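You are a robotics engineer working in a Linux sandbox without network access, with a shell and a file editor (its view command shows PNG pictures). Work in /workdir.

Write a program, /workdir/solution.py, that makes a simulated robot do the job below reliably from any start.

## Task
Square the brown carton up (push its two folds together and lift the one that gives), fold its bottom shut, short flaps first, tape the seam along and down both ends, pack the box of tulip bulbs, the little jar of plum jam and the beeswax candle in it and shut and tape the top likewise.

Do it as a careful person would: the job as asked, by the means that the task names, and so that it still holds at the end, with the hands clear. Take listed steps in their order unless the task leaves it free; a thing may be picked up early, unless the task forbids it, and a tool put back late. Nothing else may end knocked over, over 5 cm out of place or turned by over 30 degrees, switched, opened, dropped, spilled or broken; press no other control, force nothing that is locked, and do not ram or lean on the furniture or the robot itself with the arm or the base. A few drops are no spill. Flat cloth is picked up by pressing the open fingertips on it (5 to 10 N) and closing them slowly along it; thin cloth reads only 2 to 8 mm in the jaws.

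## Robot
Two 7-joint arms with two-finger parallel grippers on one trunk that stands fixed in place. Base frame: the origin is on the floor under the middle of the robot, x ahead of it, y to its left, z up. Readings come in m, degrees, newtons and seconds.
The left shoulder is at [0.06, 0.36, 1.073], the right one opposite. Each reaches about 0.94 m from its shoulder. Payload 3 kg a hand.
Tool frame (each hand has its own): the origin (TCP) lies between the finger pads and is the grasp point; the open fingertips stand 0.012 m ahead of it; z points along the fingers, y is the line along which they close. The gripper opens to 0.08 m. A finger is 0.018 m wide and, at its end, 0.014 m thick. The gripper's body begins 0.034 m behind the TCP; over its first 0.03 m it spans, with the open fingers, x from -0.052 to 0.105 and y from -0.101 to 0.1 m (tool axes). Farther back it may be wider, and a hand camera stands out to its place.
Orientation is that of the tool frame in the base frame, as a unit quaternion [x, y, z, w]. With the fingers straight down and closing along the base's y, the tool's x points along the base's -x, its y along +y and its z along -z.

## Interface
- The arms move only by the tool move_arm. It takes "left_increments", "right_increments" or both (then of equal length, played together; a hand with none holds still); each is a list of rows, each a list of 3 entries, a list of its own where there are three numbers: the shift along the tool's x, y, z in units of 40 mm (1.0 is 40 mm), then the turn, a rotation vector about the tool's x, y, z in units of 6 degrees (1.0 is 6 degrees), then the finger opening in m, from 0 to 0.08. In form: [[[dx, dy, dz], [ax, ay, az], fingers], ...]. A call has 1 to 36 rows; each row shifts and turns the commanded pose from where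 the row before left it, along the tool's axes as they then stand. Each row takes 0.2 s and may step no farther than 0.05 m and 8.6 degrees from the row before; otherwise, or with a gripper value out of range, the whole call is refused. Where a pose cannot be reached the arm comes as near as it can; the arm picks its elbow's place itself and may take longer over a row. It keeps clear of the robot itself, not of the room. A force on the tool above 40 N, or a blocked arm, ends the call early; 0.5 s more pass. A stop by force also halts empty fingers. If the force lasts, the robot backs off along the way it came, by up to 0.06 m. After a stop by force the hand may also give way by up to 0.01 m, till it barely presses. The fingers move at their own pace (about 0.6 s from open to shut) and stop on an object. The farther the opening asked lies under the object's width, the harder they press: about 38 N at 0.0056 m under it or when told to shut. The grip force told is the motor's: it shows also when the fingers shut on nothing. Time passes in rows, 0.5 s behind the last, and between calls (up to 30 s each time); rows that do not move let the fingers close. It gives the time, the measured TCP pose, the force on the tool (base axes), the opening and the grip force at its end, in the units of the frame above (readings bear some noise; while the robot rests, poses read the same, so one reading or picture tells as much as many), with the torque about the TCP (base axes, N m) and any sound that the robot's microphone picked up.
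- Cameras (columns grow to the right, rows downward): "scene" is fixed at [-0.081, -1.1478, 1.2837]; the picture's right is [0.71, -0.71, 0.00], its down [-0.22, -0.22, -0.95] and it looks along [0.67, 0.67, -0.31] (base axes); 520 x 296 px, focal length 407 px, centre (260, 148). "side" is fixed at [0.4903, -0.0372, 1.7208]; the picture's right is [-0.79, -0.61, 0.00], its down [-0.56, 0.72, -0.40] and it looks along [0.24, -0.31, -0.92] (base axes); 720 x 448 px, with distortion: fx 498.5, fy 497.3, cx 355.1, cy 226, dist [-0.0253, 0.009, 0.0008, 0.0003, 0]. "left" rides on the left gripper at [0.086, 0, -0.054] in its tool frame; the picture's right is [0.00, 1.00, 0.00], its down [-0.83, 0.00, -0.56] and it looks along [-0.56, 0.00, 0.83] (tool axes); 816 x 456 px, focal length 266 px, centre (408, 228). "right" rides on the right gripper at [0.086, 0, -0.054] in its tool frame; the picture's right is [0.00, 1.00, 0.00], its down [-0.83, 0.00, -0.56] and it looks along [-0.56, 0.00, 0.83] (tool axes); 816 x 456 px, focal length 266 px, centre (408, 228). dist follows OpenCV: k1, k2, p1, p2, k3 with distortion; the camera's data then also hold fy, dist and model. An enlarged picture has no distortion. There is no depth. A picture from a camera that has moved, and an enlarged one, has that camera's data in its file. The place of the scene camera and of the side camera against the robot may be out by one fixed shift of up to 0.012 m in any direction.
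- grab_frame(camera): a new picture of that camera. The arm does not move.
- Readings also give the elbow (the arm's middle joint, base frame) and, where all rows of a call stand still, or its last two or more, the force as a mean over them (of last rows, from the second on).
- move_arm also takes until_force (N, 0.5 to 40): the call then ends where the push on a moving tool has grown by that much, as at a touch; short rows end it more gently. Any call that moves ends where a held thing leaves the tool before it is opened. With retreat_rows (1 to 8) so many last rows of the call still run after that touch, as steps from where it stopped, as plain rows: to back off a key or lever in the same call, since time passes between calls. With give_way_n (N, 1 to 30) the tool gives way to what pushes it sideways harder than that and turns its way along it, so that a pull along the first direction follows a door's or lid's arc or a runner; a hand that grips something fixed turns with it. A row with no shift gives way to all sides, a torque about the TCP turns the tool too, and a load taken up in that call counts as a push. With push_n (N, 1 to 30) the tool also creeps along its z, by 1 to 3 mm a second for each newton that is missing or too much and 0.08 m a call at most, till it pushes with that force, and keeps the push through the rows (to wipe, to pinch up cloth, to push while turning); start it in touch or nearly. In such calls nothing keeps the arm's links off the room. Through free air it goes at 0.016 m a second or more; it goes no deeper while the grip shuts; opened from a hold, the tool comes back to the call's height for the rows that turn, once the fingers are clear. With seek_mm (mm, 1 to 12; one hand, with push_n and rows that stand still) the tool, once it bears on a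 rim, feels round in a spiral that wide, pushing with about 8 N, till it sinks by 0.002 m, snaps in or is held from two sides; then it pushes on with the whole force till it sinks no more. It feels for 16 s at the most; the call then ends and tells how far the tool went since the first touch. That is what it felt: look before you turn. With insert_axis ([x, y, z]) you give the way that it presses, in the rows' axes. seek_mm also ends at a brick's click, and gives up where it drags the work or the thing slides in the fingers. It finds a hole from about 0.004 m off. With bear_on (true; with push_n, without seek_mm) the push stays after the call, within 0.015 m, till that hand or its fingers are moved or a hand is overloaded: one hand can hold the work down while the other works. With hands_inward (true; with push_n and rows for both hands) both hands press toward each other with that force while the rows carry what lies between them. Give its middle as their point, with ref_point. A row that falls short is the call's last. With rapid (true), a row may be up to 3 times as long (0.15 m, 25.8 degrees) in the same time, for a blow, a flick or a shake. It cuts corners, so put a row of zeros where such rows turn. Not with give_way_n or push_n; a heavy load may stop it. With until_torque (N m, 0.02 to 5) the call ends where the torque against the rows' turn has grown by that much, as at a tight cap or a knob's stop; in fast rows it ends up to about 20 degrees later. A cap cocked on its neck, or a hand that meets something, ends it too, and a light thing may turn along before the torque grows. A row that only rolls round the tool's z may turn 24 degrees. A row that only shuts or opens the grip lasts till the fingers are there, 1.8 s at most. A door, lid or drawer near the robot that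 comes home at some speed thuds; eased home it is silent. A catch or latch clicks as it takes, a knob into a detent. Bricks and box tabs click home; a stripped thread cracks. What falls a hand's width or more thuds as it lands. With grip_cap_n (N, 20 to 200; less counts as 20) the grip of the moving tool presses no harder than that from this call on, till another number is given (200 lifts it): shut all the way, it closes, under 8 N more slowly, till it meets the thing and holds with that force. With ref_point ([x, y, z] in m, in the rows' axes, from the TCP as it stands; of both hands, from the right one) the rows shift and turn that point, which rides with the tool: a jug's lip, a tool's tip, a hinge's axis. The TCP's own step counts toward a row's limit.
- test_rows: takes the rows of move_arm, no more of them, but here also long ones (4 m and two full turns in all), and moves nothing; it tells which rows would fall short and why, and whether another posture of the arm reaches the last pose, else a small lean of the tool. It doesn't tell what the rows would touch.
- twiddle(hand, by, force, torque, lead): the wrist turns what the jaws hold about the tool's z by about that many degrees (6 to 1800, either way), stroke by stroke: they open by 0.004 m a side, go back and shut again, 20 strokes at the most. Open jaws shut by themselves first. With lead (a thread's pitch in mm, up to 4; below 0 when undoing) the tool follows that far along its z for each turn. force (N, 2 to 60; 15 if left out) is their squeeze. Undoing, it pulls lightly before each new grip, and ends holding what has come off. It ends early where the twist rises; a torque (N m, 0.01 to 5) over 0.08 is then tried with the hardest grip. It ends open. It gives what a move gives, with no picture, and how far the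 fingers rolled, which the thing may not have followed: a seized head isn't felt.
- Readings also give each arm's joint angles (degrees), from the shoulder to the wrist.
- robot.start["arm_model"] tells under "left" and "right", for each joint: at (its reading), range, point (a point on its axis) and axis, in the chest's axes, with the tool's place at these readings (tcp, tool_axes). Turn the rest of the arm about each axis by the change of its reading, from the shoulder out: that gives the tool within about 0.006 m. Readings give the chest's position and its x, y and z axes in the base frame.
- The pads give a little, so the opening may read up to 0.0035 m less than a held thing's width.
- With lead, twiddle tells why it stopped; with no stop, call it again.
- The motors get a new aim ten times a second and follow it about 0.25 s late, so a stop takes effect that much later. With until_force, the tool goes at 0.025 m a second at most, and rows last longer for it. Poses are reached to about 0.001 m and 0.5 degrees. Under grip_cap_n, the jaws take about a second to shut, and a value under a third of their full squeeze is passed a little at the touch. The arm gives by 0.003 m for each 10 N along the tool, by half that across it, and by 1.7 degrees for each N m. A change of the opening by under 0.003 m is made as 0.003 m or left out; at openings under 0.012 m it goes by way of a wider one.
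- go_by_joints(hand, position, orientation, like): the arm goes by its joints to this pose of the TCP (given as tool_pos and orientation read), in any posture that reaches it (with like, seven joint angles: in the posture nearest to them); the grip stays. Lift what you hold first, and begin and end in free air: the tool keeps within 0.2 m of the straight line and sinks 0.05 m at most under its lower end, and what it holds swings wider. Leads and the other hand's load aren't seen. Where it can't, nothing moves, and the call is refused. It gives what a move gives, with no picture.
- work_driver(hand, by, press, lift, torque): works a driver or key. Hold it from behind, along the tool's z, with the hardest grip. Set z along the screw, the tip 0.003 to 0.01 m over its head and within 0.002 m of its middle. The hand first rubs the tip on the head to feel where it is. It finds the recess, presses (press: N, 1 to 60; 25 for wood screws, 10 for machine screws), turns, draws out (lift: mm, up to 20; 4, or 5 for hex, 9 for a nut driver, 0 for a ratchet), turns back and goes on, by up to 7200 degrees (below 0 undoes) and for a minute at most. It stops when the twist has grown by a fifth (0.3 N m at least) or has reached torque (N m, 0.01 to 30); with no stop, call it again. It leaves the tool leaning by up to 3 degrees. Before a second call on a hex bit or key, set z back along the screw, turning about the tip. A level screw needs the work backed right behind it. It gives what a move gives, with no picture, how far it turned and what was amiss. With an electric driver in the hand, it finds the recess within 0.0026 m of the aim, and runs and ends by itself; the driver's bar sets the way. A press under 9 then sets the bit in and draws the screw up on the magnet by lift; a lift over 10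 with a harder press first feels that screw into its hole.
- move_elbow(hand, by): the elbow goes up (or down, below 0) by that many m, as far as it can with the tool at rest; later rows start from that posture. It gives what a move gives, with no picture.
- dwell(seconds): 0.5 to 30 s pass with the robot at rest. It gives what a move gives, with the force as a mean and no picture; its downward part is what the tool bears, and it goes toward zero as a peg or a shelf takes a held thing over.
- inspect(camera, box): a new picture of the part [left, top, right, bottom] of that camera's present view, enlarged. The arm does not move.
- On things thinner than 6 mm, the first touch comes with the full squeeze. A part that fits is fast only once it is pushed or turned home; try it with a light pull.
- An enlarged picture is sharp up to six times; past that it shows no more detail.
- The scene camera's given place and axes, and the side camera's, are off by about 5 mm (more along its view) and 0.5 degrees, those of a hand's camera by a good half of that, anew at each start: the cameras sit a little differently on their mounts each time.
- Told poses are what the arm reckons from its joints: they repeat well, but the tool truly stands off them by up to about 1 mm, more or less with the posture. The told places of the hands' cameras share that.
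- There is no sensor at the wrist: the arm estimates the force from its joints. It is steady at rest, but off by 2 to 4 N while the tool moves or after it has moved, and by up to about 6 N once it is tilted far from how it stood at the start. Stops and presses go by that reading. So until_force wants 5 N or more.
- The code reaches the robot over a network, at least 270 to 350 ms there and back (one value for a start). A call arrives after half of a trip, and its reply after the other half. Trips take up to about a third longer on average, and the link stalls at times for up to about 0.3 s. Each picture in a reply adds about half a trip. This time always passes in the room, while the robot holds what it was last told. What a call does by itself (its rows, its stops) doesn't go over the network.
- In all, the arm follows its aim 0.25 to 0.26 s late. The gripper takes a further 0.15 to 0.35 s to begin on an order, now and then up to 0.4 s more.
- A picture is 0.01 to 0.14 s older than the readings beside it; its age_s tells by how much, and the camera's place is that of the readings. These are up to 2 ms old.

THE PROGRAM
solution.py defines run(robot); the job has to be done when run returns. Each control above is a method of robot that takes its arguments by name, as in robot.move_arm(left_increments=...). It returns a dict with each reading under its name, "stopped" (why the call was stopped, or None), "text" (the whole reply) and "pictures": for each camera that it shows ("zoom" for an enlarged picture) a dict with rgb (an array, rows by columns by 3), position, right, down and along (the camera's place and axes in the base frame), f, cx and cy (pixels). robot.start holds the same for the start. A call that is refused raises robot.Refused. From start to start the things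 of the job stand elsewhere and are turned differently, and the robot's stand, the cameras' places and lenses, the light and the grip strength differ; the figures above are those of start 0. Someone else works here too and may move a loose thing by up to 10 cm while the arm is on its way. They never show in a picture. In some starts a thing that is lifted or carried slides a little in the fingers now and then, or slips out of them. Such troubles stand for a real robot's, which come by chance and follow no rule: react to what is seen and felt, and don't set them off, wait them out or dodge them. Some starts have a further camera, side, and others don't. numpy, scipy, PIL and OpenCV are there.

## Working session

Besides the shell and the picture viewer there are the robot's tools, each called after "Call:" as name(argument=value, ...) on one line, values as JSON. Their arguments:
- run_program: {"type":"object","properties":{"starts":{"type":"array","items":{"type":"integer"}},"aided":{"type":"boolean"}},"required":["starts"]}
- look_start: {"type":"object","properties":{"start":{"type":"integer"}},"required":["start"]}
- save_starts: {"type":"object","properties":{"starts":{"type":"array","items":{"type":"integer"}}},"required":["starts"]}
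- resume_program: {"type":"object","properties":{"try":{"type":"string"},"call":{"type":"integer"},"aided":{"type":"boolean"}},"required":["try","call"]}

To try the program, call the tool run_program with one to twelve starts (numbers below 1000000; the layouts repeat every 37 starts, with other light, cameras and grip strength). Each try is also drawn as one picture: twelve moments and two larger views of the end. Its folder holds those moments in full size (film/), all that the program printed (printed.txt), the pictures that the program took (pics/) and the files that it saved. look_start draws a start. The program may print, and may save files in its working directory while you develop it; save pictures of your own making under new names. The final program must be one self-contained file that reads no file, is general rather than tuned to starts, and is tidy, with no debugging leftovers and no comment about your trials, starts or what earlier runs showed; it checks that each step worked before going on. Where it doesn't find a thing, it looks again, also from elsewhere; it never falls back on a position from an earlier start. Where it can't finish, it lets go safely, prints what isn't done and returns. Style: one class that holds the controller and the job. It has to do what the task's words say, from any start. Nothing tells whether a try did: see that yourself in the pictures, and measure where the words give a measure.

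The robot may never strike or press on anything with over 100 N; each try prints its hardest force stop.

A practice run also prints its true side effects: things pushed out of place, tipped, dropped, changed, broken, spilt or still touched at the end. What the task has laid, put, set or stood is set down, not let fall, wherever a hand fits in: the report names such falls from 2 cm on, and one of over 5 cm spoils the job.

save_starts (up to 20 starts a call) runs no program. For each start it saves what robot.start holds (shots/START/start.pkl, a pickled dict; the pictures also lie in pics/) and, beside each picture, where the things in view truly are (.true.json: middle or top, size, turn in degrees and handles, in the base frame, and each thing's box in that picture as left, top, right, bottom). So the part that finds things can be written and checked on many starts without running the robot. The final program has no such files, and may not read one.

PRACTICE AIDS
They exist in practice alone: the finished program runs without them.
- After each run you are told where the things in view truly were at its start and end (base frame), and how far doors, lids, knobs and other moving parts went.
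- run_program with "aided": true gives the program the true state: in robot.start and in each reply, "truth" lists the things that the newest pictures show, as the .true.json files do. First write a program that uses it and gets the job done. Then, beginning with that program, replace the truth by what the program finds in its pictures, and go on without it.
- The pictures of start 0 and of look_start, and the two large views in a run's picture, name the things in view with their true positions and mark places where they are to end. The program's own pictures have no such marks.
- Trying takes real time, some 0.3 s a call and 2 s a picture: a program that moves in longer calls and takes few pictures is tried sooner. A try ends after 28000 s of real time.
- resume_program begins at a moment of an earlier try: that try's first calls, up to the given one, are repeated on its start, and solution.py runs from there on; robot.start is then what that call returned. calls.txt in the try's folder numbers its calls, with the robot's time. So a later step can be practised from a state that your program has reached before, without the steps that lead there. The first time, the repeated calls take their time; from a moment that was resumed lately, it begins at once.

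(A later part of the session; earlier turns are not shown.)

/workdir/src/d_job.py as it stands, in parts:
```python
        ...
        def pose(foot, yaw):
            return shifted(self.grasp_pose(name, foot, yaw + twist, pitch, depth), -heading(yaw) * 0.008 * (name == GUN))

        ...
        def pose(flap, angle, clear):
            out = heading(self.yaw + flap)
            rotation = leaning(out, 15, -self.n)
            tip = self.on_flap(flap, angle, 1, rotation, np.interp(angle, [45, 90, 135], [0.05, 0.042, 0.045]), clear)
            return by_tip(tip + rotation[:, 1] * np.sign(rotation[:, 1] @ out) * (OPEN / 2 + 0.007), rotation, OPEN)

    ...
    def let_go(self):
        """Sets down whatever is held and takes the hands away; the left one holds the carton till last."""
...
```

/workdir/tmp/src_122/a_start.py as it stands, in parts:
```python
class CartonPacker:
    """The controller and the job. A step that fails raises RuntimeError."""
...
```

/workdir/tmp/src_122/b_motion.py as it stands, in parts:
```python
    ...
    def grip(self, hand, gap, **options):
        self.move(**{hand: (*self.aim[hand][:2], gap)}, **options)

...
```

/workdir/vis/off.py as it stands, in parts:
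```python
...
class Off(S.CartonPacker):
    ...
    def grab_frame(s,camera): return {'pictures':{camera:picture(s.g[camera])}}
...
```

```bash
cd /workdir && sed -n 421,840p src/d_job.py | cut -c1-220 | head -c 29900
```

```text
        self.find_carton(HANDS, bent)

    def check_flaps(self, flaps, least, most=135):
        """Looks whether these flaps have stayed between these angles."""
        self.view_carton()
        if not all(least < self.flaps[flap] < most for flap in flaps):
            raise RuntimeError("a flap did not stay where it was bent")

    def in_place(self, leeway=1):
        return np.linalg.norm(WORK_PLACE - self.middle) < 0.011 * leeway and abs(TAPE_YAW - self.yaw) < 3.5 * leeway

    def put_straight(self):
        """Lifts the carton back to the taping place where the work has pushed it away."""
        def clamp(side, part, squeeze):
            n = heading(self.yaw + (TAPE_YAW - self.yaw) * part + 90)
            point = self.middle + (WORK_PLACE - self.middle) * part + UP * (self.rim - 0.035)
            return self.clamp_pose(point - side * n * (HALF_N + CARD / 2 - squeeze), side * n, -UP, 14, 0.05)

        for _ in range(2):
            if not self.in_place():
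                self.carry(clamp, lambda part: 0.012, 0.005, 4)
                self.middle, self.yaw = WORK_PLACE, TAPE_YAW
                self.view_carton()

    def swing_round(self):
        """Slides the open carton to the taping place by a standing long flap."""
        def pinch(part, gap, height=0.0):
            a, n = axes(self.yaw + (TAPE_YAW - self.yaw) * part)
            return self.middle + (WORK_PLACE - self.middle) * part - n * HALF_N + UP * (self.rim + 0.051 + height), frame(-UP, -a), gap

        for _ in range(3):
            if self.in_place(2):
                return
            self.travel(left=self.rest_pose("left"))
            self.approach(lambda: (None, [pinch(0, 0.04, 0.09), pinch(1, 0.04)]))
            self.move(right=[pinch(0, 0.04, 0.05), pinch(0, 0.04)], step=0.02)
            self.grip("right", 0.0, grip_cap_n=20)
            self.move(right=[pinch(part, 0.0, 0.001) for part in np.linspace(0, 1, 7)[1:]], step=0.015, spin=5)
            self.grip("right", 0.04)
            self.middle, self.yaw = WORK_PLACE, TAPE_YAW
            self.view_carton()
        raise RuntimeError("the carton would not slide to the taping place")

    # ---------------------------------------------------------------- flaps

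    def flap_frame(self, flap, angle):
        """The middle of the flap's hinge, the direction to its free edge and its outer face's normal."""
        out, fold = heading(self.yaw + flap), np.radians(angle)
        reach, height = (HALF_N, self.rim) if flap % 180 else (HALF_A, self.rim - SHORT_DROP)
        return self.middle + out * reach + UP * height, UP * np.cos(fold) - out * np.sin(fold), out * np.cos(fold) + UP * np.sin(fold)

    def on_flap(self, flap, angle, side, rotation, radius, clear=0.0):
        """Where a fingertip touches the flap's outer (side 1) or inner (side -1) face."""
        hinge, along, face = self.flap_frame(flap, angle)
        x, y, z = rotation.T
        face, point = face * side, hinge + along * radius
        if z @ face > 0:                # the flap's edge bears on the finger's flank
            face, point = unit(face - z * (z @ face)), hinge + along * FLAP + z * (FLAP - radius)
        return point + face * (CARD / 2 + clear + 0.009 * abs(face @ x) + 0.007 * abs(face @ y))

    def both_fingers(self, flap, angle, side, lean, clear=0.0, radius=0.056, gap=0.04, roll=0):
        """Both fingertips side by side on a flap, the camera outward; `roll` leans the wrist along the hinge."""
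        out = heading(self.yaw + flap)
        rotation = turn(out, roll) @ leaning(out, lean, out)
        return by_tip(self.on_flap(flap, angle, side, rotation, radius, clear), rotation, gap)

    def sweep(self, flaps, pose, last):
        """Moves two opposite flaps at once, so that the pushes cancel. pose(flap, angle, clear)."""
        def hands(angle, clear=0.0, height=0.0):
            return [shifted(pose(flap, angle, clear), UP * height) for flap in flaps]

        first = (min if last > 0 else max)(self.flaps[flap] for flap in flaps)
        angles, back = spaced(first, last), spaced(last, 0.45 * last)
        self.rise(self.rim + 0.13)
        self.approach(lambda: together(hands(first, 0.013, 0.09), *[hands(angle) for angle in angles[::3]]))
        self.move(*together(hands(first, 0.013, 0.05), hands(first, 0.013)), step=0.025)
        self.move(*together(*map(hands, angles)), step=0.012, settle=2)
        self.move(*together(*map(hands, back), hands(back[-1], 0.01, 0.03)), step=0.015)
        self.flaps.update(dict.fromkeys(flaps, 0.5 * last))

    def fold_bottom_shorts(self):
        """Folds the short flaps in deep, the hands passing between the standing long flaps."""
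        def pose(flap, angle, clear):
            out = heading(self.yaw + flap)
            rotation = leaning(out, 15, -self.n)
            tip = self.on_flap(flap, angle, 1, rotation, np.interp(angle, [45, 90, 135], [0.05, 0.042, 0.045]), clear)
            return by_tip(tip + rotation[:, 1] * np.sign(rotation[:, 1] @ out) * (OPEN / 2 + 0.007), rotation, OPEN)

        self.sweep((180, 0), pose, 135)
        self.check_flaps((0, 180), 40)

    def spread_top(self):
        """Bends the top flaps outward, so that a hand can reach down into the carton."""
        self.sweep((90, 270), lambda flap, angle, clear: self.both_fingers(flap, angle, -1, 20, clear), -115)
        self.sweep((180, 0), lambda flap, angle, clear: self.both_fingers(
            flap, angle, -1, 12 if flap else 3, clear, gap=0.0, roll=np.interp(angle, [-100, -40], [10, 18])), -110)
        self.check_flaps(FLAPS, -135, -35)

    def fold_top_shorts(self):
        def pose(flap, angle, clear):
            lean = np.interp(angle, [-60, 60], [10, 28] if flap else [-5, 18])
            return self.both_fingers(flap, angle, 1, lean, clear, np.interp(angle, [0, 45, 90], [0.057, 0.055, 0.04]), 0.0, 15)

        self.sweep((180, 0), pose, 106)
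        self.check_flaps((0, 180), 20)

    def hold_shorts(self):
        """The left hand catches the near short flap with one finger, follows it in and so gets the other over the far one."""
        def pose(along, height, roll):
            rotation = turn(self.n, -roll) @ leaning(self.n, 5, self.n)
            near_finger = self.middle - self.a * along + self.n * 0.047 + UP * (self.rim - SHORT_DROP + CARD / 2 + height)
            return by_tip(near_finger + rotation[:, 1] * np.sign(rotation[:, 1] @ self.a) * (OPEN / 2 + 0.007), rotation, OPEN)

        def on_edge(angle, height=0.0):
            return pose(HALF_A + 0.002 - FLAP * np.sin(np.radians(angle)), FLAP * np.cos(np.radians(angle)) + height, 15)

        self.approach(lambda: ([on_edge(40, 0.07), pose(0.047, 0, 0)], self.folding(270, min(self.flaps[270], 10), 0.03, 0.06)))
        start = min(self.flaps[180], 60)
        self.move(left=on_edge(start, 0.012), step=0.02)
        self.move(left=[on_edge(angle) for angle in spaced(start, start + 20, 5)] + [pose(0.047, -0.003, 0)], step=0.006, spin=3, settle=2)

    def folding(self, flap, angle, clear=0.0, height=0.0):
        """Both fingertips on a long flap that is being folded in."""
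        out = heading(self.yaw + flap)
        if self.flaps[flap] < -15:
            pose = self.both_fingers(flap, angle, 1, np.interp(angle, [-50, 30], [10, 28]), clear,
                                     np.interp(angle, [0, 45, 90], [0.057, 0.055, 0.037]), 0.02)
        else:                           # pressed on its edge, a standing flap folds without tipping the carton
            hinge, along, face = self.flap_frame(flap, angle)
            rotation = leaning(out, 28, out)
            tip = hinge + along * np.interp(angle, [0, 45, 60, 90], [0.069, 0.067, 0.06, 0.037])
            pose = by_tip(tip + face * np.interp(angle, [45, 90], [0.0015, 0.004]) - rotation[:, 2] * clear, rotation, 0.02)
        return shifted(pose, -self.a * 0.025 * (out @ self.n) + UP * (height - np.interp(angle, [80, 90], [0, 0.005])))

    def fold_longs(self):
        """Creases the long flaps down; the left hand holds the short flaps till the first long one lies on them."""
        def fold(hand, flap):
            start = min(self.flaps[flap], 10)
            self.travel(**{hand: [self.folding(flap, start, 0.03, 0.06), self.folding(flap, 90)]})
            self.move(**{hand: self.folding(flap, start, 0.016)}, step=0.02)
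            self.move(**{hand: [self.folding(flap, angle) for angle in spaced(start, 90)]}, step=0.007, settle=2)
            self.check_shut(hand)

        self.hold_shorts()
        fold("right", 270)
        self.move(left=[shifted(self.aim["left"], UP * up + self.n * out) for up, out in ((0.11, 0), (0.13, 0.06))], step=0.025)
        fold("left", 90)
        self.move(*[[shifted(self.aim[hand], UP * up + self.n * out * side) for up, out in ((0.03, 0.005), (0.06, 0.02), (0.11, 0.05))]
                    for hand, side in zip(HANDS, (1, -1))], step=0.015)
        self.flaps = {0: 88.0, 180: 88.0, 90: 40.0, 270: 40.0}
        self.check_flaps((90, 270), 15)

    def hold_longs(self):
        """The left hand presses both long flaps shut at their near end, a finger on each."""
        def across(angle, height=0.0):
            hinge, along, face = self.flap_frame(90, angle)
            touch = hinge + along * 0.052 + face * CARD / 2 - self.middle
            tip = self.middle - self.a * 0.065 + UP * (touch[2] + 0.002 + height)
            return by_tip(tip, leaning(-self.a, 12, -self.a), min(OPEN, 2 * np.linalg.norm(touch[:2])))

        self.approach(lambda: ([across(30, 0.09), across(90)], self.rest_pose("right")))
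        self.hover(left=across(30, 0.025))
        self.move(left=[across(angle) for angle in spaced(30, 90)] + [across(90, -0.006)], step=0.005, settle=2)
        self.check_shut("left")

    def check_shut(self, hand):
        """The hand must bear on a flap that lies level."""
        position, rotation = self.pose(hand)
        height = (position + rotation[:, 2] * TIP)[2] - 0.009 * abs(rotation[2, 0]) - TABLE - self.rim
        if self.force(hand)[2] < 4 or not -0.003 < height < 0.008:
            raise RuntimeError("a long flap did not fold flat")

    # ---------------------------------------------------------------- tape

    def gun_pose(self, along, height, lean):
        """The roller's axle at `along` on the seam and `height` over the top; the handle leans on by `lean`."""
        rotation = frame(self.n, UP * np.cos(np.radians(lean)) - self.a * np.sin(np.radians(lean)))
        return self.middle - self.a * along + UP * (self.rim + CARD + height) - rotation @ ROLLER, turn(rotation[:, 1], -GUN_PITCH) @ rotation, 0.0

    def roll(self, *points, **options):
        self.move(right=[self.gun_pose(*point) for point in points], **options)
        if not -0.004 < self.gap("right") - HANDLE < 0.001:
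            raise RuntimeError("the tape gun is not fast in the fingers")

    def press_roller(self, start, way, lean, force):
        """Feels from `start` (along, height) in the direction `way` till the roller presses with that force."""
        def load():
            return np.r_[self.force("right"), np.divide(self.state["right_torque"], 0.13)]

        point, push = np.array(start), UP * way[1] - self.a * way[0]
        self.hover(right=self.gun_pose(*point, lean), step=0.01, spin=5)
        self.roll((*point, lean), settle=6)
        lever = self.middle - self.a * point[0] + UP * (self.rim + point[1]) - self.aim["right"][0]
        per_newton = np.r_[push, np.cross(lever, push) / 0.13]
        free, gap, felt = load(), self.gap("right"), -3.0
        for _ in range(10):
            point += np.multiply(way, 0.0005 * (force + 1.5 - felt))
            self.roll((*point, lean), step=0.003, settle=5)
            felt = max(0.0, (free - load()) @ per_newton / (per_newton @ per_newton))
            if felt > force or self.gap("right") > gap + (0.0005 if felt > 4 else 0.0009):
                return point
        raise RuntimeError("the roller did not meet the carton")

    def steepest(self, side, leans):
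        """The first of these leans at which the arm reaches along that end. Steep, the grip bears the most."""
        for lean in leans:
            way = [(0.1, 0.02), (0.128, 0.02), (0.128, -TAIL), (0.11, -TAIL), (0.11, 0.01)]
            if self.in_reach("right", [self.gun_pose(side * along, height, lean + side * 2) for along, height in way]):
                return lean
        raise RuntimeError("the carton's ends are out of the tape gun's reach")

    def start_tape(self, clear):
        """Lays the tape up the far end and on to the flaps. Returns the height at which the roller presses on them."""
        lean = self.steepest(-1, range(-42, -20, 2))
        self.roll((-clear, 0.03, lean), step=0.02, spin=5)
        along = self.press_roller((-clear, -TAIL), (1, 0), lean, 5.5)[0]
        self.roll((along, -0.008, lean), (along - 0.002, 0.006, lean), (along + 0.004, 0.017, lean), step=0.004)
        height = self.press_roller((-0.096, 0.018), (0, -1), 5, 5.5)[1]
        self.roll((-0.05, height, 0), step=0.005, settle=1)
        return height

    def end_tape(self, clear, height):
        """Lays the tape to the end of the seam and down the near end, and cuts it there."""
        self.roll((0.0, height, 10), (0.05, height, 20), (0.095, height, 30), step=0.008, settle=1)
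        lean = self.steepest(1, range(76, 55, -3))
        self.roll((0.102, height, 35), (0.112, height - 0.001, 45), (clear - 0.002, 0.002, lean - 10), (clear, -0.008, lean), step=0.003, spin=5)
        along = self.press_roller((clear, -0.018), (-1, 0), lean, 5.5)[0]
        for press in (0.0007, 0.0017, 0.0027):
            self.roll((along - press, -TAIL, lean), step=0.004, settle=2)
            if self.heard("rip"):       # tape comes off the roll only while it sticks
                break
            self.roll((along - press - 0.001, -0.018, lean), step=0.008)
        self.roll((along + 0.001, -TAIL, 55), (along + 0.002, -TAIL, CUTTING_LEAN), step=0.015, spin=4, settle=2)
        lean = CUTTING_LEAN
        while not self.heard("snap") and lean > CUTTING_LEAN - 9:
            lean -= 3
            self.roll((along + 0.002, -TAIL, lean), settle=2)
        self.roll((0.16, -TAIL, lean), step=0.008)
        self.roll((0.165, 0.05, CUTTING_LEAN), step=0.02)

    def lay_tape(self):
        """One strip over the seam and both ends, while the left hand holds the flaps and so the carton."""
        def beside_seam(height):
            return by_tip(self.middle + self.n * 0.058 + UP * (self.rim + CARD + 0.005 + height), leaning(self.n, 32, self.n), OPEN)

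        clear = HALF_A + CARD / 2 + ROLLER_RADIUS + 0.008
        self.hold_longs()
        self.take_gun()
        way = self.gun_way(0)[1:] + [self.gun_pose(-0.14, 0.04, -25)]
        self.travel(right=way + [self.gun_pose(0, 0, 10), self.gun_pose(0.11, -TAIL, 60)], pace=0.6)
        self.hover(right=way[1:], step=0.025, spin=6)
        height = self.start_tape(clear)
        lifted = shifted(self.aim["left"], UP * 0.07 - self.a * 0.02)
        self.move(left=lifted, step=0.015)
        self.move(left=shifted(lifted, self.n * 0.15))
        self.travel(left=[shifted(beside_seam(0.06), self.n * 0.07), beside_seam(0)])
        self.move(left=beside_seam(0.01), step=0.02)
        for depth in (0.007, 0.009, 0.011):     # firmly, or the roller would push the carton away
            self.move(left=beside_seam(-depth), step=0.004, settle=3)
            if self.force("left")[2] > 14:
                break
        self.end_tape(clear, height)
        self.flaps = dict.fromkeys(FLAPS, 90.0)
        self.leave_carton()

    def take_gun(self):
        """Picks the gun up. One that lies askew or beside the carton is lifted clear of it and turned right over its home."""
        self.pick(GUN)
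        foot, yaw = self.things[GUN]
        if abs(wrap(yaw - self.homes[GUN][1])) > 30 or foot[1] > TURN_PLACE[1] + 0.04:
            self.rise(self.rim + 0.1, ["right"])
            self.move(right=shifted(self.aim["right"], heading(-90) * max(0.0, foot[1] - WORK_EDGE + 0.08)), step=0.025, slack=0.1)
            self.travel(right=self.gun_way(0)[:2], pace=0.6)

    def gun_way(self, lean):
        """The gun's way from its home to beside the carton, low over the table: level at first, then turning nose down."""
        level = [shifted(self.grasp_pose(GUN, *place, gap=0.0), UP * 0.085) for place in (self.homes[GUN], (TURN_PLACE, 0))]
        return level + [shifted(self.gun_pose(-0.12, 0.04, lean), -self.n * 0.19)]

    def leave_carton(self):
        """Takes the left hand off the carton, carries the gun home and eases the right arm."""
        self.move(left=[shifted(self.aim["left"], UP * up + self.n * out) for up, out in ((0.05, 0.02), (0.12, 0.2))], slack=0.05)
        self.hover(right=self.gun_way(CUTTING_LEAN)[::-1], step=0.025, spin=6, slack=0.03)
        self.stand_down(GUN, *self.homes[GUN])
        self.state = self.robot.move_elbow(hand="right", by=0.3)
        joints = self.posture("right", self.aim["right"])[1]
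        if np.abs(joints - self.joints("right")).max() > np.radians(30):
            self.by_joints("right", self.aim["right"], joints)

    def taped(self):
        """Looks whether there is tape along the seam and down both ends."""
        self.flaps = dict.fromkeys(FLAPS, 90.0)
        self.view_carton(bent=False)
        self.travel(left=self.rest_pose("left"))
        for side in (1, -1):
            self.travel(right=(self.middle + self.a * 0.14 * side + UP * (self.rim + 0.1), frame(-UP, self.a * side), OPEN))
            self.views.append(self.look("right"))
        return min(self.tape_shares(self.views)) > 0.5

    def tape(self):
        if min(self.flaps[90], self.flaps[270]) < 60 or not self.taped():
            self.make_gun_ready()
            self.put_straight()
            self.lay_tape()
            if not self.taped():
                raise RuntimeError("the tape does not cover the seam and both ends")

    def return_gun(self):
        """Sees to it that the gun lies where it was first taken from."""
        (foot, yaw), (home, home_yaw) = self.things[GUN], self.homes[GUN]
        if np.linalg.norm(foot - home) > 0.025 or abs(wrap(yaw - home_yaw)) > 15 or self.rolls[GUN]:
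            self.make_gun_ready()
            self.take_gun()
            self.stand_down(GUN, home, home_yaw)

    # ---------------------------------------------------------------- packing

    def pack(self, name):
        along, across, bearing, roll, pitch, depth = PACKING[name]

        def inside(height):
            half_n = self.shape(name)[1]
            inward = np.sign(along) * max(0.0, half_n - SHAPES[name][1])
            foot = self.middle + self.a * (along - inward) + self.n * across + UP * (FLOOR + half_n * abs(np.sin(np.radians(roll))))
            position, rotation, _ = self.grasp_pose(name, np.zeros(3), self.yaw + bearing, pitch, depth)
            tilt = turn(heading(self.yaw + bearing), roll)
            return foot + tilt @ position + UP * height, tilt @ rotation, 0.0

        if name in self.packed:
            return
        self.travel(left=(self.middle + self.n * 0.26 + UP * 0.24, leaning(self.n, 10, self.n), OPEN))
        if self.best_grasp(name, *self.things[name], [pitch], depth)[0] > 1.8:
            self.put_aside(name)
        self.pick(name, [pitch], depth)
        self.rise(0.21, ["right"])
        self.travel(right=[inside(0.16), inside(0)], pace=0.6)
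        self.find_carton(HANDS)
        self.hover(right=inside(0.15))
        self.set_down(inside(0))
        self.move(right=shifted(self.aim["right"], UP * 0.05), step=0.01)
        self.stow(name)
        self.view_carton()

    def stow(self, name):
        self.packed.add(name)
        del self.things[name]

    # ---------------------------------------------------------------- the job

    def steps(self):
        """The job in its order, each step with what it is called."""
        return [("find the things", self.survey),
                ("clear the work area", self.make_room),
                ("square the carton up", self.square_up),
                ("stand it bottom up", self.stand_bottom_up),
                ("fold the short bottom flaps", self.fold_bottom_shorts),
                ("slide it to the taping place", self.swing_round),
                ("fold the long bottom flaps", self.fold_longs),
                ("tape the bottom", self.tape),
                ("put the tape gun aside", self.return_gun),
                ("turn the carton over", self.turn_over),
                ("spread the top flaps", self.spread_top),
                *[("pack the " + name, lambda name=name: self.pack(name)) for name in PACKING],
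                ("fold the short top flaps", self.fold_top_shorts),
                ("fold the long top flaps", self.fold_longs),
                ("tape the top", self.tape),
                ("put the tape gun back", self.return_gun)]

    def let_go(self):
        """Sets down whatever is held and takes the hands away; the left one holds the carton till last."""
        self.take_stock(HANDS)
        self.grip("right", self.aim["right"][2], settle=4)
        if self.gap("right") < 0.01:
            self.held = None
        elif self.held is None and self.aim["right"][2] == 0:       # shut on something that was not yet taken up properly
            self.move(right=shifted(self.aim["right"], UP * (TABLE + 0.02 - self.aim["right"][0][2])), step=0.01, slack=0.1, until_force=5)
            self.grip("right", min(OPEN, self.gap("right") + 0.014))
        if self.held is None:
            if self.clamping:
                self.move(*[shifted(self.aim[hand], -UP * 0.1) for hand in HANDS], step=0.005, slack=0.1, until_force=5)
                self.clamping = False
            self.move(*[(position - rotation[:, 2] * 0.025, rotation, max(gap, 0.04))
                        for position, rotation, gap in map(self.aim.get, HANDS)], step=0.01, slack=0.1)
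        if self.held == GUN and self.aim["right"][1][2, 2] > -0.5:
            self.move(right=shifted(self.aim["right"], UP * 0.12), step=0.015, slack=0.1)
            self.leave_carton()
        self.rise(0.3)
        if self.held:
            self.travel(left=self.rest_pose("left"))
            self.stand_down(self.held, *self.things[self.held], *self.grasp[1:])

    def attempt(self, name, step):
        """Does a step. After trouble it lets go, looks at everything anew and tries again."""
        for again in range(6):
            try:
                if again:
                    self.let_go()
                    if self.rim:
                        self.view_carton()
                    self.survey()
                step()
                return True
            except (RuntimeError, self.robot.Refused) as trouble:
                print(f"Trying to {name}: {trouble}")
        return False

    def work(self):
        steps = self.steps()
        while steps and self.attempt(*steps[0]):
            steps.pop(0)
        try:
            if steps:
                print("Not done: " + ", ".join(name for name, _ in steps))
                self.let_go()
            self.travel(*map(self.rest_pose, HANDS))
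        except (RuntimeError, self.robot.Refused) as trouble:
            print(f"Taking the hands away: {trouble}")
```

```bash
cd /workdir && cat src/c_vision.py; cat build.py; cat src/z_dev.py | head -120
```

```text
    # ---------------------------------------------------------------- looking

    def look(self, hand, fingers=False):
        """A view from the hand's camera, without its fingers and what they hold unless these are asked for."""
        position, rotation = self.pose(hand)
        hidden = [] if fingers else [finger_hull(side, self.gap(hand)) for side in (-1, 1)]
        if hand == "right" and self.held:
            hidden.append(np.array(list(itertools.product((-0.04, 0.04), (-0.027, 0.027), (-0.01, 0.05)))))
        return make_view(self.robot.grab_frame(camera=hand)["pictures"][hand], position + rotation @ self.mount[hand],
                         [position + points @ rotation.T for points in hidden])

    def calibrate(self, hand):
        """Finds how the camera sits on the hand from where it sees the open fingers' pads."""
        view, (position, rotation) = self.look(hand, fingers=True), self.pose(hand)
        pads = position + np.vstack([np.stack([way[:-1], way[1:]], axis=1) for way in (PAD, PAD * [1, -1, 1])]) @ rotation.T

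        def figure(shift, eye):
            return pads + shift, np.zeros((0, 4, 3))

        shifts = np.mgrid[-12:13, -12:13, -16:17].reshape(3, -1).T / 1000 @ view.axes.T
        scores = support(view, view.fine, outline(view, figure, np.zeros(3)) + shifts[:, None, None])[0]
        shift = snap([view], figure, shifts[scores.argmax()], np.full(3, 0.003), (3, 2, 2))
        found, length = rating([view], figure, shift)
        if found > 0.35 * length:
            self.mount[hand] = self.mount[hand] - shift @ rotation

    def shape(self, name):
        return shape_of(name, self.rolls[name])

    def fit_thing(self, name, views, feet, floor=0.0, hiding=()):
        """Looks for a loose thing near these feet, and where it was last seen. Returns (roll, x, y, yaw, perhaps prop) or None."""
        fits = []
        for roll, *prop in [(roll,) for roll in GUN_RESTS] + GUN_PROPS if name == GUN else [(0,), (90,)]:
            if prop and fits and max(fits)[1][0] % 180 == 0:
                break
            figure = thing_figure(name, roll, floor, hiding)
            yaws = range(0, 360, 12) if name == GUN else [0]
            twists = range(-15, 16, 3) if name == GUN else range(0, PERIODS[name], 6) if roll or name == TULIPS else [0]
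            boxes = tinted_boxes(name, roll, np.r_[0, 0, 0, prop], floor)
            places = patches(views, TINTS[name], boxes, feet, yaws, 4 if len(feet) > 1000 else 2)
            if name == GUN:             # perhaps only its handle shows its colour, with the roll at either end
                for place in patches(views, TINTS[name], boxes[:1], feet, yaws, 1):
                    places += [place, place + np.r_[2 * (turn(UP, place[2]) @ boxes[0][0])[:2], 180]]
            places += circles(views, boxes[-1], feet, 2) if len(twists) == 1 else []
            guesses = [slide(views, figure, np.r_[place, prop], 0.027, twists, 1, 0.003)[0] for place in places]
            guesses = [(values, False) for values in guesses if all_in_view(views, tinted_boxes(name, roll, values, floor))]
            if name in self.things and roll == self.rolls[name]:
                guesses.append((np.r_[self.things[name][0][:2], self.things[name][1], prop], True))
            for values, known in guesses:
                values = snap(views, figure, values, np.array([0.003, 0.003, 3, 4])[:len(values)])
                if prop:
                    trials = values + np.outer(range(-12, 13), (0, 0, 0, 1))
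                    values = snap(views, figure, max(trials, key=lambda trial: rating(views, figure, trial)[0]), np.array([0.003, 0.003, 3, 2]))
                found, length = rating(views, figure, values)
                edges = found / (length + 60)
                tint = tint_share(views, TINTS[name], filling(tinted_boxes(name, roll, values, floor)))
                shows = edges > (0.22 if known else 0.28) and tint > 0.1 or known and edges > 0.36
                if shows and np.linalg.norm(feet[:, :2] - values[:2], axis=1).min() < 0.015:
                    fits.append((edges + 0.3 * tint - 0.05 * (roll != self.rolls[name]), (roll, *values), edges, tint))
        self.fits = fits
        return max(fits)[1] if fits else None

    def note_thing(self, name, fit):
        """Takes over a fit, with the yaw that is nearest to the known one. Returns how much that changed."""
        roll, foot, yaw = fit[0], np.r_[fit[1:3], TABLE], fit[3]
        if name == GUN:
            self.prop = sum(fit[4:])
        known_foot, known_yaw = self.things.get(name, (foot, yaw))
        twist = wrap(yaw - known_yaw, PERIODS[name]) * (roll > 0 or name in (GUN, TULIPS))
        change = np.linalg.norm(foot - known_foot) + abs(twist) / 1000 + (roll != self.rolls[name])
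        self.things[name], self.rolls[name] = (foot, known_yaw + twist), roll
        return change

    def free_table(self, *missing):
        """The places on the table where the missing things could stand."""
        return TABLE_TOP[self.clearance(TABLE_TOP, *missing) > 0.005]

    def fit_near(self, name):
        feet = self.free_table(name)
        return self.fit_thing(name, [self.look("right")], feet[np.linalg.norm(feet - self.things[name][0], axis=1) < 0.13])

    def find_thing(self, name):
        """Looks at a thing from the right hand. Returns how far it is from where it was expected."""
        fit = self.fit_near(name)
        if fit is None:
            raise RuntimeError(f"the {name} is not where it was seen")
        return self.note_thing(name, fit)

    def go_over(self, name):
        """Takes the right hand to where its camera sees a thing whole."""
        x, y, _ = self.things[name][0]
        height, short = max(0.22, (self.rim or 0) + 0.11), max(0.0, x - 0.82)
        self.travel(right=(np.array([x - 0.06 - short, y, TABLE + height]), leaning(heading(180), np.degrees(short / height), heading(180)), OPEN))

    def still_there(self, name):
        fit = self.fit_near(name)
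        return fit is not None and np.linalg.norm(self.things[name][0][:2] - fit[1:3]) < 0.015

    def carton_figure(self, values, eye):
        boxes = carton_boxes(values, self.rim)
        return box_lines(boxes), boxes

    def carton_values(self):
        return np.r_[self.middle[:2], self.yaw, self.wall, [self.flaps[flap] for flap in FLAPS if self.rim]]

    def fit_carton(self, views, guesses, bent):
        """Fits the carton, the first guess being the likeliest; if it was `bent`, all its angles are tried. Returns whether it is there."""
        def refined(values):
            if bent and self.rim is None:
                values = scan(views, self.carton_figure, values, 3, np.arange(2, 110, 3))
            for flap in range(4 if bent and self.rim else 0):
                values = scan(views, self.carton_figure, values, 4 + flap, np.arange(-126, 91, 4), slice(12 * flap, 12 * flap + 12))
            return snap(views, self.carton_figure, values, np.array([0.003, 0.003, 2, 2, 8, 8, 8, 8])[:len(values)])

        fits = [refined(guess) for guess in guesses]
        found, length = np.transpose([rating(views, self.carton_figure, values) for values in fits])
        best = np.argmax(found - CHANCE * length + 0.02 * length[0] * (np.arange(len(fits)) == 0))
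        self.fits = best, fits, found / (length + 1), length
        values = fits[best]
        expected = self.middle is not None and np.linalg.norm(values[:2] - self.middle[:2]) < 0.01
        if found[best] < (0.15 if expected else 0.2) * length[best] + 100:
            return False
        self.middle, self.yaw, self.wall = np.r_[values[:2], TABLE], values[2], values[3]
        self.flaps = dict(zip(FLAPS, values[4:]))
        return True

    def find_carton(self, hands, bent=False):
        """Looks at the carton from these hands. Returns how far it is from where it was expected."""
        self.views, known = [self.look(hand) for hand in hands], self.carton_values()
        if not self.fit_carton(self.views, [known] + slide(self.views, self.carton_figure, known, 0.11, range(-27, 28, 3), 2, 0.008), bent):
            raise RuntimeError("the carton is not where it was seen")
        return np.linalg.norm(self.middle[:2] - known[:2])

    def find_lying(self, views):
        """Searches the whole table for the carton that does not stand yet."""
        flat = np.vstack([UP * (TABLE + CARD), np.diag([(LONG_WALL + SHORT_WALL) / 2, WALL_HEIGHT / 2 + FLAP, CARD])])
        places = patches(views, CARD_TINT, [flat], TABLE_TOP[::3], range(-180, 0, 12), 2)
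        guesses = [np.r_[x, y, yaw + twist, 2] for x, y, yaw in places for twist in (0, 180)]
        guesses = guesses if self.middle is None else [self.carton_values()] + guesses
        return self.fit_carton(views, [slide(views, self.carton_figure, guess, 0.06, range(-18, 19, 3), 1, 0.006)[0] for guess in guesses], True)

    def find_all(self, views, missing):
        """Returns those of the missing things that these views do not show."""
        for name in list(missing):
            if name == CARTON:
                found = self.find_lying(views)
            else:
                found = self.fit_thing(name, views, self.free_table(*missing))
                if found:
                    self.note_thing(name, found)
            missing = [other for other in missing if other != name or not found]
        return missing

    def survey(self):
        """Looks the table over, from further places as long as something is missing."""
        missing = [name for name in (GUN, TULIPS, CANDLE, JAR) if name not in self.packed] + [CARTON] * (self.rim is None)
        self.rise(0.3)
        for x, left_y, right_y, pitch in ((0.55, -0.03, -0.52, 0), (0.70, -0.08, -0.42, -20), (0.62, 0.10, -0.64, 12)):
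            self.travel(*[(np.array([x, y, TABLE + 0.33]), leaning(heading(0), pitch, heading(180)), OPEN) for y in (left_y, right_y)])
            if self.middle is None:
                for hand in HANDS:
                    self.calibrate(hand)
            missing = self.find_all([self.look(hand) for hand in HANDS], missing)
            if not missing:
                break
        self.travel(left=self.rest_pose("left"))
        for name in set(missing) & set(self.things):
            self.go_over(name)
            missing = self.find_all([self.look("right")], missing)
        if missing == [self.grasp[0]] and self.in_carton(missing[0]):
            self.stow(missing.pop())
        if missing:
            raise RuntimeError("could not find the " + " and the ".join(missing))

    def in_carton(self, name):
        """Whether a good that slipped from the fingers lies in the open carton."""
        if self.rim != RIM_UPRIGHT or name == GUN:
            return False
        self.view_carton()
        feet = TABLE_TOP[block_distance(TABLE_TOP, self.middle, self.yaw, (HALF_A - 0.02, HALF_N - 0.02, 0, 1)) < 0]
        return self.fit_thing(name, self.views, feet, FLOOR, carton_boxes(self.carton_values(), self.rim)) is not None

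    def tape_shares(self, views):
        """How well the tape's two edges show on each half of the seam and down each end."""
        top, shares = self.middle + UP * (self.rim + CARD), []
        boxes = carton_boxes(self.carton_values(), self.rim)[4:8]
        for out in (self.a, -self.a):
            corner = top + out * (HALF_A + CARD)
            for way in ([top, top + out * (HALF_A - 0.005)], [corner - UP * 0.012, corner - UP * 0.036]):
                lines = np.array([np.add(way, self.n * side * TAPE / 2) for side in (1, -1)])
                shifts = np.outer(np.arange(-0.018, 0.0181, 0.0005), self.n)[:, None, None]
                found, length = sum(support(view, view.fine, cut(lines, seen_pieces(view.eye, lines, boxes)) + shifts) for view in views)
                shares.append((found / (length + 1)).max())
        return shares
import sys,glob,argparse
p=argparse.ArgumentParser(); p.add_argument('--resume'); p.add_argument('--stage',type=int); p.add_argument('--last',type=int,default=99); p.add_argument('--first',type=int); p.add_argument('--final',action='store_true')
a=p.parse_args()
src=''.join(open(f).read() for f in sorted(glob.glob('src/[a-y]_*.py')) if not (a.final and 'y_' in f))
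if not a.final:
    saved=''
    if a.resume:
        d=glob.glob('runs/%s*'%a.resume)[0]; n,saved=open('%s/stage%d.txt'%(d,a.stage)).read().split(); print('resume',d.split('/')[1],'call',n)
    src+='\nSAVED=%r\nLAST=%d\nFIRST=%r\n'%(saved,a.last,a.first)+open('src/z_dev.py').read()
else:
    src=''.join(l for l in src.splitlines(True) if 'self.fits = ' not in l).replace('(roll, *values), edges, tint))','(roll, *values)))')+'\n\ndef run(robot):\n    CartonPacker(robot).work()\n'
open('solution.py','w').write(src); compile(src,'solution.py','exec')


# ======================= development harness =======================
import json, pickle, base64, traceback, time
class Proxy:
    def __init__(s, robot, dev): s.r = robot; s.d = dev; s.start = robot.start; s.Refused = robot.Refused
    def __getattr__(s, name):
        def call(**kw):
            r = getattr(s.r, name)(**kw); s.d.note(name, kw, r); return r
        return call
TN = {TULIPS: "box of tulip bulbs", JAR: "little jar of plum jam", CANDLE: "beeswax candle", GUN: "teal tape gun"}
class Dev(CartonPacker):
    def __init__(s, robot):
        s.f = open("log.txt", "w"); s.pf = open("looks.jsonl", "w"); s.calls = 0; s.T = {}; s.tag = ""; s.first = 0; s.t0 = time.time()
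        s.seen(robot.start)
        if SAVED:
            s.__dict__.update(pickle.loads(base64.b64decode(SAVED))); s.robot = Proxy(robot, s); s.__dict__.setdefault("prop", 0.0)
            if FIRST is not None: s.first = FIRST
            if "left_tool_pos" in robot.start: s.state = robot.start
            if s.__dict__.pop("fresh", 0): s.aim = {h: (*s.pose(h), OPEN) for h in HANDS}; s.view_carton(); s.survey()
        else: CartonPacker.__init__(s, Proxy(robot, s))
    def out(s, *a): print(*a, file=s.f, flush=True)
    def seen(s, r):
        tr = r.get("truth") or []
        s.now = {t["name"]: t for t in (tr["things"] if isinstance(tr, dict) else tr)}; s.T.update(s.now)
    def summary(s):
        T = s.now; o = ""
        if "brown carton" in T: t = T["brown carton"]; o += "(%s) y%s t%s " % (" ".join("%.0f" % (1000 * x) for x in t["centre"]), t["yaw"], t["tilt"])
        g = lambda n: "%.0f" % T["brown carton " + n]["now"] if "brown carton " + n in T else "?"
        o += "w" + (g("left wall") if g("left wall") != "?" else g("right wall"))
        e = "top" if s.rim == RIM_UPRIGHT else "bottom"
        return o + " " + e[0] + "[" + " ".join(g("%s %s flap" % (k, e)) for k in ("left", "right", "front", "back")) + "]"
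    def note(s, name, kw, r):
        s.calls += 1; before = dict(s.T); s.seen(r)
        for k, t in s.now.items():
            if k in before and "centre" in t and k != TN.get(s.held) and "carton " not in k and (k != "brown carton" or name != "move_arm" or "swing" in [f.name for f in traceback.extract_stack()]):
                d = np.linalg.norm(np.array(t["centre"]) - before[k]["centre"])
                if d > 0.012: s.out("JUMP", k, before[k]["centre"], before[k].get("yaw"), t["centre"], t.get("yaw"), t.get("tilt"))
        who = [f.name for f in traceback.extract_stack()[:-2] if f.name not in ("call", "play", "move", "run", "work", "<lambda>", "<module>", "go", "_run_code", "_run_module_as_main", "hover", "look", "<listcomp>")][-2:]
        f = lambda v, k, n: " ".join(("%." + str(n) + "f") % (x * k) for x in v)
        o = "#%d t%.0f %s" % (s.calls, r.get("t", -1), ">".join(who))
        if name == "move_arm":
            for h in HANDS:
                if h + "_increments" in kw: o += " |%s p(%s) F(%s) g%.1f" % (h[0].upper(), f(r[h + "_tool_pos"], 1000, 0), f(r[h + "_wrist_force"], 1, 0), 1000 * r[h + "_finger_gap"])
            if r["stopped"]: o += " STOP " + str(r["stopped"])[11:90]
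            ex = [l for l in r["text"].split("\n") if l and not l.startswith(("left_", "right_", "t:", "chest", "stopped in", "stops so far")) and "joints allow" not in l and "mean" not in l]
            if ex: o += " TXT " + " / ".join(ex)[:200]
            if s.held and TN[s.held] in s.now:
                t = s.now[TN[s.held]]; Rm = Rotation.from_quat(r["right_orientation"]).as_matrix(); P = np.array(r["right_tool_pos"])
                o += " HELD(%s)" % f(Rm.T @ (np.array(t["centre"]) - P), 1000, 0) + ("h(%s)" % f(Rm.T @ (np.array(t["handles"][0]) - P), 1000, 0) if "handles" in t else "") + "t%s G%.0f T(%s)" % (t["tilt"], r["right_gripper_force"], f(Rm.T @ r["right_torque"], 1, 2))
            if s.now: o += " >> " + s.summary()
        elif kw.get("camera"):
            h = kw.get("camera")
            print(json.dumps(dict(n=s.calls, who=who, cam=h, truth=s.now, rim=s.rim, held=s.held, flaps=s.flaps, middle=None if s.middle is None else s.middle.tolist(), yaw=s.yaw, wall=getattr(s, "wall", None),
                  things={k: [v[0].tolist(), float(v[1])] for k, v in s.things.items()}, tool=[s.state.get(h + "_tool_pos"), s.state.get(h + "_orientation"), s.state.get(h + "_finger_gap")], mount=s.mount[h].tolist() if h in HANDS else None, rolls=s.rolls,
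                  position=np.array(next(iter(r["pictures"].values()))["position"]).tolist())), file=s.pf, flush=True)
        elif name == "go_by_joints": o += " GOBY %s %s" % (np.round(kw["like"]), r[kw["hand"] + "_joint angles"])
        s.out(o)
    def play(s, path, slack, options):
        try: return CartonPacker.play(s, path, slack, options)
        finally:
            for h, poses in path.items():
                p, R = s.pose(h); e = p - poses[-1][0]; t = angle_between(R, poses[-1][1])
                if len(poses) > 1 and poses[-1] is poses[-2]: s.out("   err", h, np.round(e * 1000, 1), "%.2f deg" % t, s.state[h + "_joint angles"])
    def let_go(s):
        s.out("FAILED (see printed)", s.state["left_joint angles"], s.state["right_joint angles"]); s.robot.grab_frame(camera="scene"); CartonPacker.let_go(s)
    def go(s):
        steps = s.steps()
        for i in range(s.first, min(len(steps), LAST)):
            s.first = i
            keep = {k: v for k, v in s.__dict__.items() if k not in ("f", "pf", "robot", "t0", "now") and k not in SKIP}
            keep["state"] = {k: v for k, v in s.state.items() if k not in ("pictures", "truth", "arm_model")}
            open("stage%d.txt" % i, "w").write("%d %s" % (s.calls, base64.b64encode(pickle.dumps(keep)).decode()))
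            s.out("=== stage", i, steps[i][0], "call", s.calls, "real %.0f" % (time.time() - s.t0))
            if not s.attempt(*steps[i]): s.out("GAVE UP"); s.let_go(); return
        s.out("=== end", s.calls)
        s.travel(*map(s.rest_pose, HANDS))
    def true_carton(s):
        T, rim = s.T, s.rim
        try:
            if rim is None:
                y = T["brown carton inside"]["yaw"]; ax = T["brown carton front bottom flap"]["axis"]; y += wrap(np.degrees(np.arctan2(ax[1], ax[0])) - y, 180) / 2
                m = np.array([*T["brown carton"]["centre"][:2], 0.77]) + 0.07 * heading(y)
                return np.array([m[0], m[1], y, (s.now.get("brown carton left wall") or T["brown carton right wall"])["now"]])
            F = [T["brown carton %s %s flap" % (k, "top" if rim < 0.12 else "bottom")] for k in ("left", "right", "front", "back")]
            P = np.array([t["pivot"] for t in F]); m = P.mean(0); d = P[1] - P[0]
            y = s.yaw + wrap(np.degrees(np.arctan2(d[1], d[0])) - s.yaw, 180); d = P[3] - P[2]; w = (np.degrees(np.arctan2(d[1], d[0])) - y) % 180
            fl = {int(round((np.degrees(np.arctan2(*(p - m)[1::-1])) - y) / 90) % 4) * 90: t["now"] for t, p in zip(F, P)}
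            return np.array([m[0], m[1], y, w] + [fl[k] for k in FLAPS])
        except KeyError: return None
    def fit_carton(s, views, guesses, bent):
        t0 = time.process_time(); ok = CartonPacker.fit_carton(s, views, guesses, bent); best, fits, q, length = s.fits
        v = fits[best]; t = s.true_carton() if s.yaw is not None else None; f = lambda v: " ".join("%.0f" % x for x in v)
        o = "SEE carton %s best%d q%.2f L%.0f (%s) %.1f w%.0f [%s]" % (ok, best, q[best], length[best], f(v[:2] * 1000), v[2], v[3], f(v[4:]))
        if t is not None:
            e = v - t; e[2] = wrap(e[2]); bad = np.linalg.norm(e[:2]) > 0.004 or abs(e[2]) > 2 or abs(e[3]) > 5 or (len(e) > 4 and np.abs(e[4:]).max() > 12)
            o += " ERR(%.1f %.1f) %.1f w%.1f [%s]%s" % (e[0] * 1000, e[1] * 1000, e[2], e[3], f(e[4:]), " BAD" * int(bad))
        s.out(o + " cpu%.1f" % (time.process_time() - t0)); return ok
    def fit_thing(s, name, views, feet, *a):
        t0 = time.process_time(); fit = CartonPacker.fit_thing(s, name, views, feet, *a); o = "SEE %s" % name
        keep = fit
        if fit:
            o += " prop%.0f" % sum(fit[4:]) * (len(fit) > 4); fit = (*fit[1:4], fit[0])
            b = max(s.fits); o += " (%.0f %.0f) %.1f tip%d e%.2f t%.2f" % (fit[0] * 1000, fit[1] * 1000, fit[2], fit[3], b[2], b[3]); t = s.T.get(TN[name])
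            if t:
                e = np.subtract(fit[:2], t["centre"][:2]); ey = wrap(fit[2] - t["yaw"], 360 if name == GUN else 180) * (name in (GUN, TULIPS))
                o += " ERR(%.1f %.1f) %.1f tilt%s z%.0f%s" % (e[0] * 1000, e[1] * 1000, ey, t.get("tilt"), t["centre"][2] * 1000 - 770, " BAD" * int(np.linalg.norm(e) > 0.006 or abs(ey) > 5))
        else: t = s.T.get(TN[name], {}); o += " NONE BAD true %s y%s t%s" % (t.get("centre"), t.get("yaw"), t.get("tilt"))
        s.out(o + " cpu%.1f" % (time.process_time() - t0)); return keep
    def tape_shares(s, views):
        r = CartonPacker.tape_shares(s, views); s.out("SEE tape", np.round(r, 2), "BAD" * int(min(r) < 0.6)); return r
    def calibrate(s, hand):
        m = s.mount[hand]; CartonPacker.calibrate(s, hand); s.out("SEE mount", hand, np.round((s.mount[hand] - m) * 1000, 1))
SKIP = ("views", "fits")
def run(robot):
    Dev(robot).go()
```

```bash
cd /workdir && cat craft.py; ls runs | tail -8; sed -n 25,48p runs/122_start150*/calls.txt | cut -c1-200; cat runs/122_start150*/printed.txt; ls runs/122_start150*/
```

```text
"""writes a stage file for an unaided run: craft.py RUN CALL STAGE 'python lines on o'"""
import sys,glob,pickle,base64,types,os
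sys.path.insert(0,'/workdir/vis'); os.chdir('/workdir/vis')
from raw import *
os.chdir('/workdir')
run,call,stage=sys.argv[1],int(sys.argv[2]),int(sys.argv[3]); start=pickle.load(open('shots/%s/start.pkl'%run.split('start')[1],'rb'))
o=S.CartonPacker(types.SimpleNamespace(start=start)); r=Raw(); r.run=run
for h in S.HANDS:
    n=min(k for k in (int(f.split('/')[-1].split('_')[0]) for f in glob.glob('runs/%s/pics/*_%s.json'%(run,h))) if k>0)
    r.at(n); r.mount[h]=o.mount[h]; r.calibrate(h); o.mount[h]=r.mount[h]
env=dict(S.__dict__,o=o,P=lambda x,y:np.array([x,y,0.77])); exec(sys.argv[4],env)
keep={k:v for k,v in o.__dict__.items() if k not in('robot','views')}; keep['state']={k:v for k,v in start.items() if k not in('pictures','truth','arm_model')}
keep.update(calls=call,T={},tag='',first=stage,fresh=True)
open('runs/%s/stage%d.txt'%(run,stage),'w').write('%d %s'%(call,base64.b64encode(pickle.dumps(keep)).decode()))
122_start155
122_start156
122_start157
122_start158
122_start159
124_start159
125_start159
126_start150
25 109.7 s move_arm
26 112.1 s move_arm
27 113.9 s move_arm
28 123.0 s move_arm
29 124.6 s move_arm
30 127.4 s move_arm
31 128.8 s move_arm
32 130.5 s move_arm
33 130.8 s grab_frame
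34 137.5 s move_arm
35 137.8 s grab_frame
36 140.3 s move_arm
37 140.6 s grab_frame
38 144.2 s move_arm
39 146.3 s move_arm
40 148.1 s move_arm
41 149.6 s move_arm
42 151.6 s move_arm
43 156.1 s move_arm
44 156.4 s grab_frame
45 156.9 s grab_frame
46 190.0 s move_arm
47 196.8 s move_arm
48 197.1 s grab_frame
Trying to clear the work area: stopped in row 4 (right hand): the held thing left the tool; the commanded pose is now the measured one
Trying to clear the work area: stopped in row 1 (right hand): the force on the tool passed its limit at 40 N (the readings are from after the stop); the commanded pose is now the measured one
calls.txt
film
film.png
pics
printed.txt
solution.py
```

```bash
cd /workdir && ls runs/126_start150; cat runs/126_start150/printed.txt | cut -c1-300 | head -30; cat solution.py | head -40
```

```text
calls.txt
film
film.png
pics
printed.txt
solution.py
[([0.707, -0.074, 0.797], 0)] [0.7048, -0.0731, 0.8161] [0.863, -0.499, 0.062, 0.035] [-1.0, -1.0, 2.4] 0.0798 None
[([0.707, -0.074, 0.797], 0)] None None None None None
[([0.706, -0.075, 0.797], 0)] [0.7046, -0.0731, 0.8161] [0.864, -0.499, 0.061, 0.035] [0.2, -0.2, 1.2] 0.0473 stopped in row 1 (right hand): the force on the tool passed its limit at 40 N (the readings are from after the stop); the commanded pose is now the measured one
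[([0.706, -0.075, 0.797], 0)] None None None None None
def run(robot):
    def show(r):
        print([(t['centre'],t.get('tilt')) for t in r.get('truth',[]) if 'candle' in t['name']], r.get('right_tool_pos'), r.get('right_orientation'), r.get('right_wrist_force'), r.get('right_finger_gap'), r.get('stopped'))
    show(robot.start); show(robot.grab_frame(camera='right'))
    show(robot.move_arm(right_increments=[[[0,0,0],[0,0,0],0.0]],grip_cap_n=20)); show(robot.grab_frame(camera='right'))
```

```bash
cd /workdir && python3 build.py --final && cat >> solution.py <<'EOF'


def run(robot):
    import pickle, base64
    o = CartonPacker.__new__(CartonPacker)
    o.robot, o.state = robot, robot.start
    o.aim = {h: (*o.pose(h), OPEN) for h in HANDS}
    o.held, o.clamping = None, False
    def show(tag):
        r = robot.grab_frame(camera='right')
        print(tag, [(t['centre'], t.get('tilt')) for t in r.get('truth', []) if 'candle' in t['name']], o.state['right_tool_pos'], o.state['right_wrist_force'], o.gap('right'), o.state['stopped'])
    try:
        o.grip("right", 0.0, grip_cap_n=20)
    except RuntimeError as e:
        print(e)
    show('after grip')
    o.let_go()
    show('after let go')
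EOF
```

```text
(no output)
```

Call:
resume_program(try="122_start150", call=38, aided=true)

```text
start 150: the program ran to its end; ended at 155 s after 8 calls; force stops 1, the hardest at 40 N; side effects: none; picture: runs/128_start150/film.png
truly, at the start (base frame, m): brown carton middle [0.647, -0.246, 0.772], turned -82.0 degrees; box of tulip bulbs middle [0.613, -0.058, 0.791], turned -90.0 degrees; brown carton inside top [0.605, -0.252, 0.843], turned -82.0 degrees; little jar of plum jam middle [0.656, -0.539, 0.804], turned -124.0 degrees; beeswax candle middle [0.707, -0.074, 0.797], turned -84.0 degrees; brown carton back bottom flap middle [0.583, -0.396, 0.781], turned to 0.0 degrees (shut 90.0, open 0.0); brown carton right bottom flap middle [0.592, -0.426, 0.774], turned to -0.0 degrees (shut 90.0, open 0.0); brown carton front bottom flap middle [0.564, -0.258, 0.772], turned to 0.0 degrees (shut 90.0, open 0.0); brown carton back wall middle [0.666, -0.385, 0.781], turned to 178.0 degrees (shut 90.0, open 0.0); brown carton right wall middle [0.671, -0.415, 0.774], turned to 2.0 degrees (shut 90.0, open 0.0); brown carton left bottom flap middle [0.563, -0.228, 0.778], turned to 0.0 degrees (shut 90.0, open 0.0); brown carton left wall middle [0.643, -0.216, 0.778], turned to 2.0 degrees (shut 90.0, open 0.0); brown carton back top flap middle [0.749, -0.373, 0.781], turned to 0.0 degrees (shut 90.0, open 0.0); light swift arm middle [0.602, -0.475, 0.679], turned -90.0 degrees
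truly, at the end (base frame, m): brown carton middle [0.647, -0.246, 0.772], turned -82.0 degrees; box of tulip bulbs middle [0.59, -0.641, 0.791], turned -90.0 degrees; brown carton inside top [0.605, -0.252, 0.843], turned -82.0 degrees; little jar of plum jam middle [0.656, -0.539, 0.804], turned -124.0 degrees; beeswax candle middle [0.706, -0.074, 0.797], turned -84.0 degrees; brown carton left top flap middle [0.722, -0.205, 0.778], turned to 0.0 degrees (shut 90.0, open 0.0); brown carton left wall middle [0.643, -0.216, 0.778], turned to 2.0 degrees (shut 90.0, open 0.0); brown carton front top flap middle [0.73, -0.234, 0.772], turned to 0.0 degrees (shut 90.0, open 0.0); brown carton left bottom flap middle [0.563, -0.228, 0.778], turned to 0.0 degrees (shut 90.0, open 0.0); brown carton front bottom flap middle [0.564, -0.258, 0.772], turned to 0.0 degrees (shut 90.0, open 0.0); checked napkin middle [0.969, 0.066, 0.807], its own corners [[1.05, -0.029, 0.783], [0.895, 0.105, 0.775], [1.008, 0.147, 0.775], [1.03, 0.123, 0.775]], 23% lying open; brown carton back top flap middle [0.749, -0.373, 0.781], turned to 0.0 degrees (shut 90.0, open 0.0); brown carton back wall middle [0.666, -0.385, 0.781], turned to 178.0 degrees (shut 90.0, open 0.0); linen tray middle [0.99, 0.065, 0.781], turned -90.0 degrees
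truly, parts that move: brown carton back bottom flap turns from 90 (shut) to 0 (open) degrees: 0 at the start, 0 to 0 on the way, 0 at the end; brown carton right bottom flap turns from 90 (shut) to 0 (open) degrees: -0 at the start, -0 to -0 on the way, -0 at the end; brown carton front bottom flap turns from 90 (shut) to 0 (open) degrees: 0 at the start, 0 to 0 on the way, 0 at the end; brown carton back wall turns from 90 (shut) to 0 (open) degrees: 178 at the start, 178 to 178 on the way, 178 at the end; brown carton right wall turns from 90 (shut) to 0 (open) degrees: 2 at the start, 2 to 2 on the way, 2 at the end; brown carton left bottom flap turns from 90 (shut) to 0 (open) degrees: 0 at the start, 0 to 0 on the way, 0 at the end; brown carton left wall turns from 90 (shut) to 0 (open) degrees: 2 at the start, 2 to 2 on the way, 2 at the end; brown carton back top flap turns from 90 (shut) to 0 (open) degrees: 0 at the start, 0 to 0 on the way, 0 at the end
stopped in row 1 (right hand): the force on the tool passed its limit at 40 N (the readings are from after the stop); the commanded pose is now the measured one
after grip [([0.706, -0.075, 0.797], 0)] [0.7047, -0.0731, 0.8161] [1.0, 0.0, 2.6] 0.0473 stopped in row 1 (right hand): the force on the tool passed its limit at 40 N (the readings are from after the stop); the commanded pose is now the measured one
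after let go [([0.706, -0.074, 0.797], 0)] [0.7023, -0.0707, 1.0696] [-0.3, -0.7, 0.7] 0.0611 None
```

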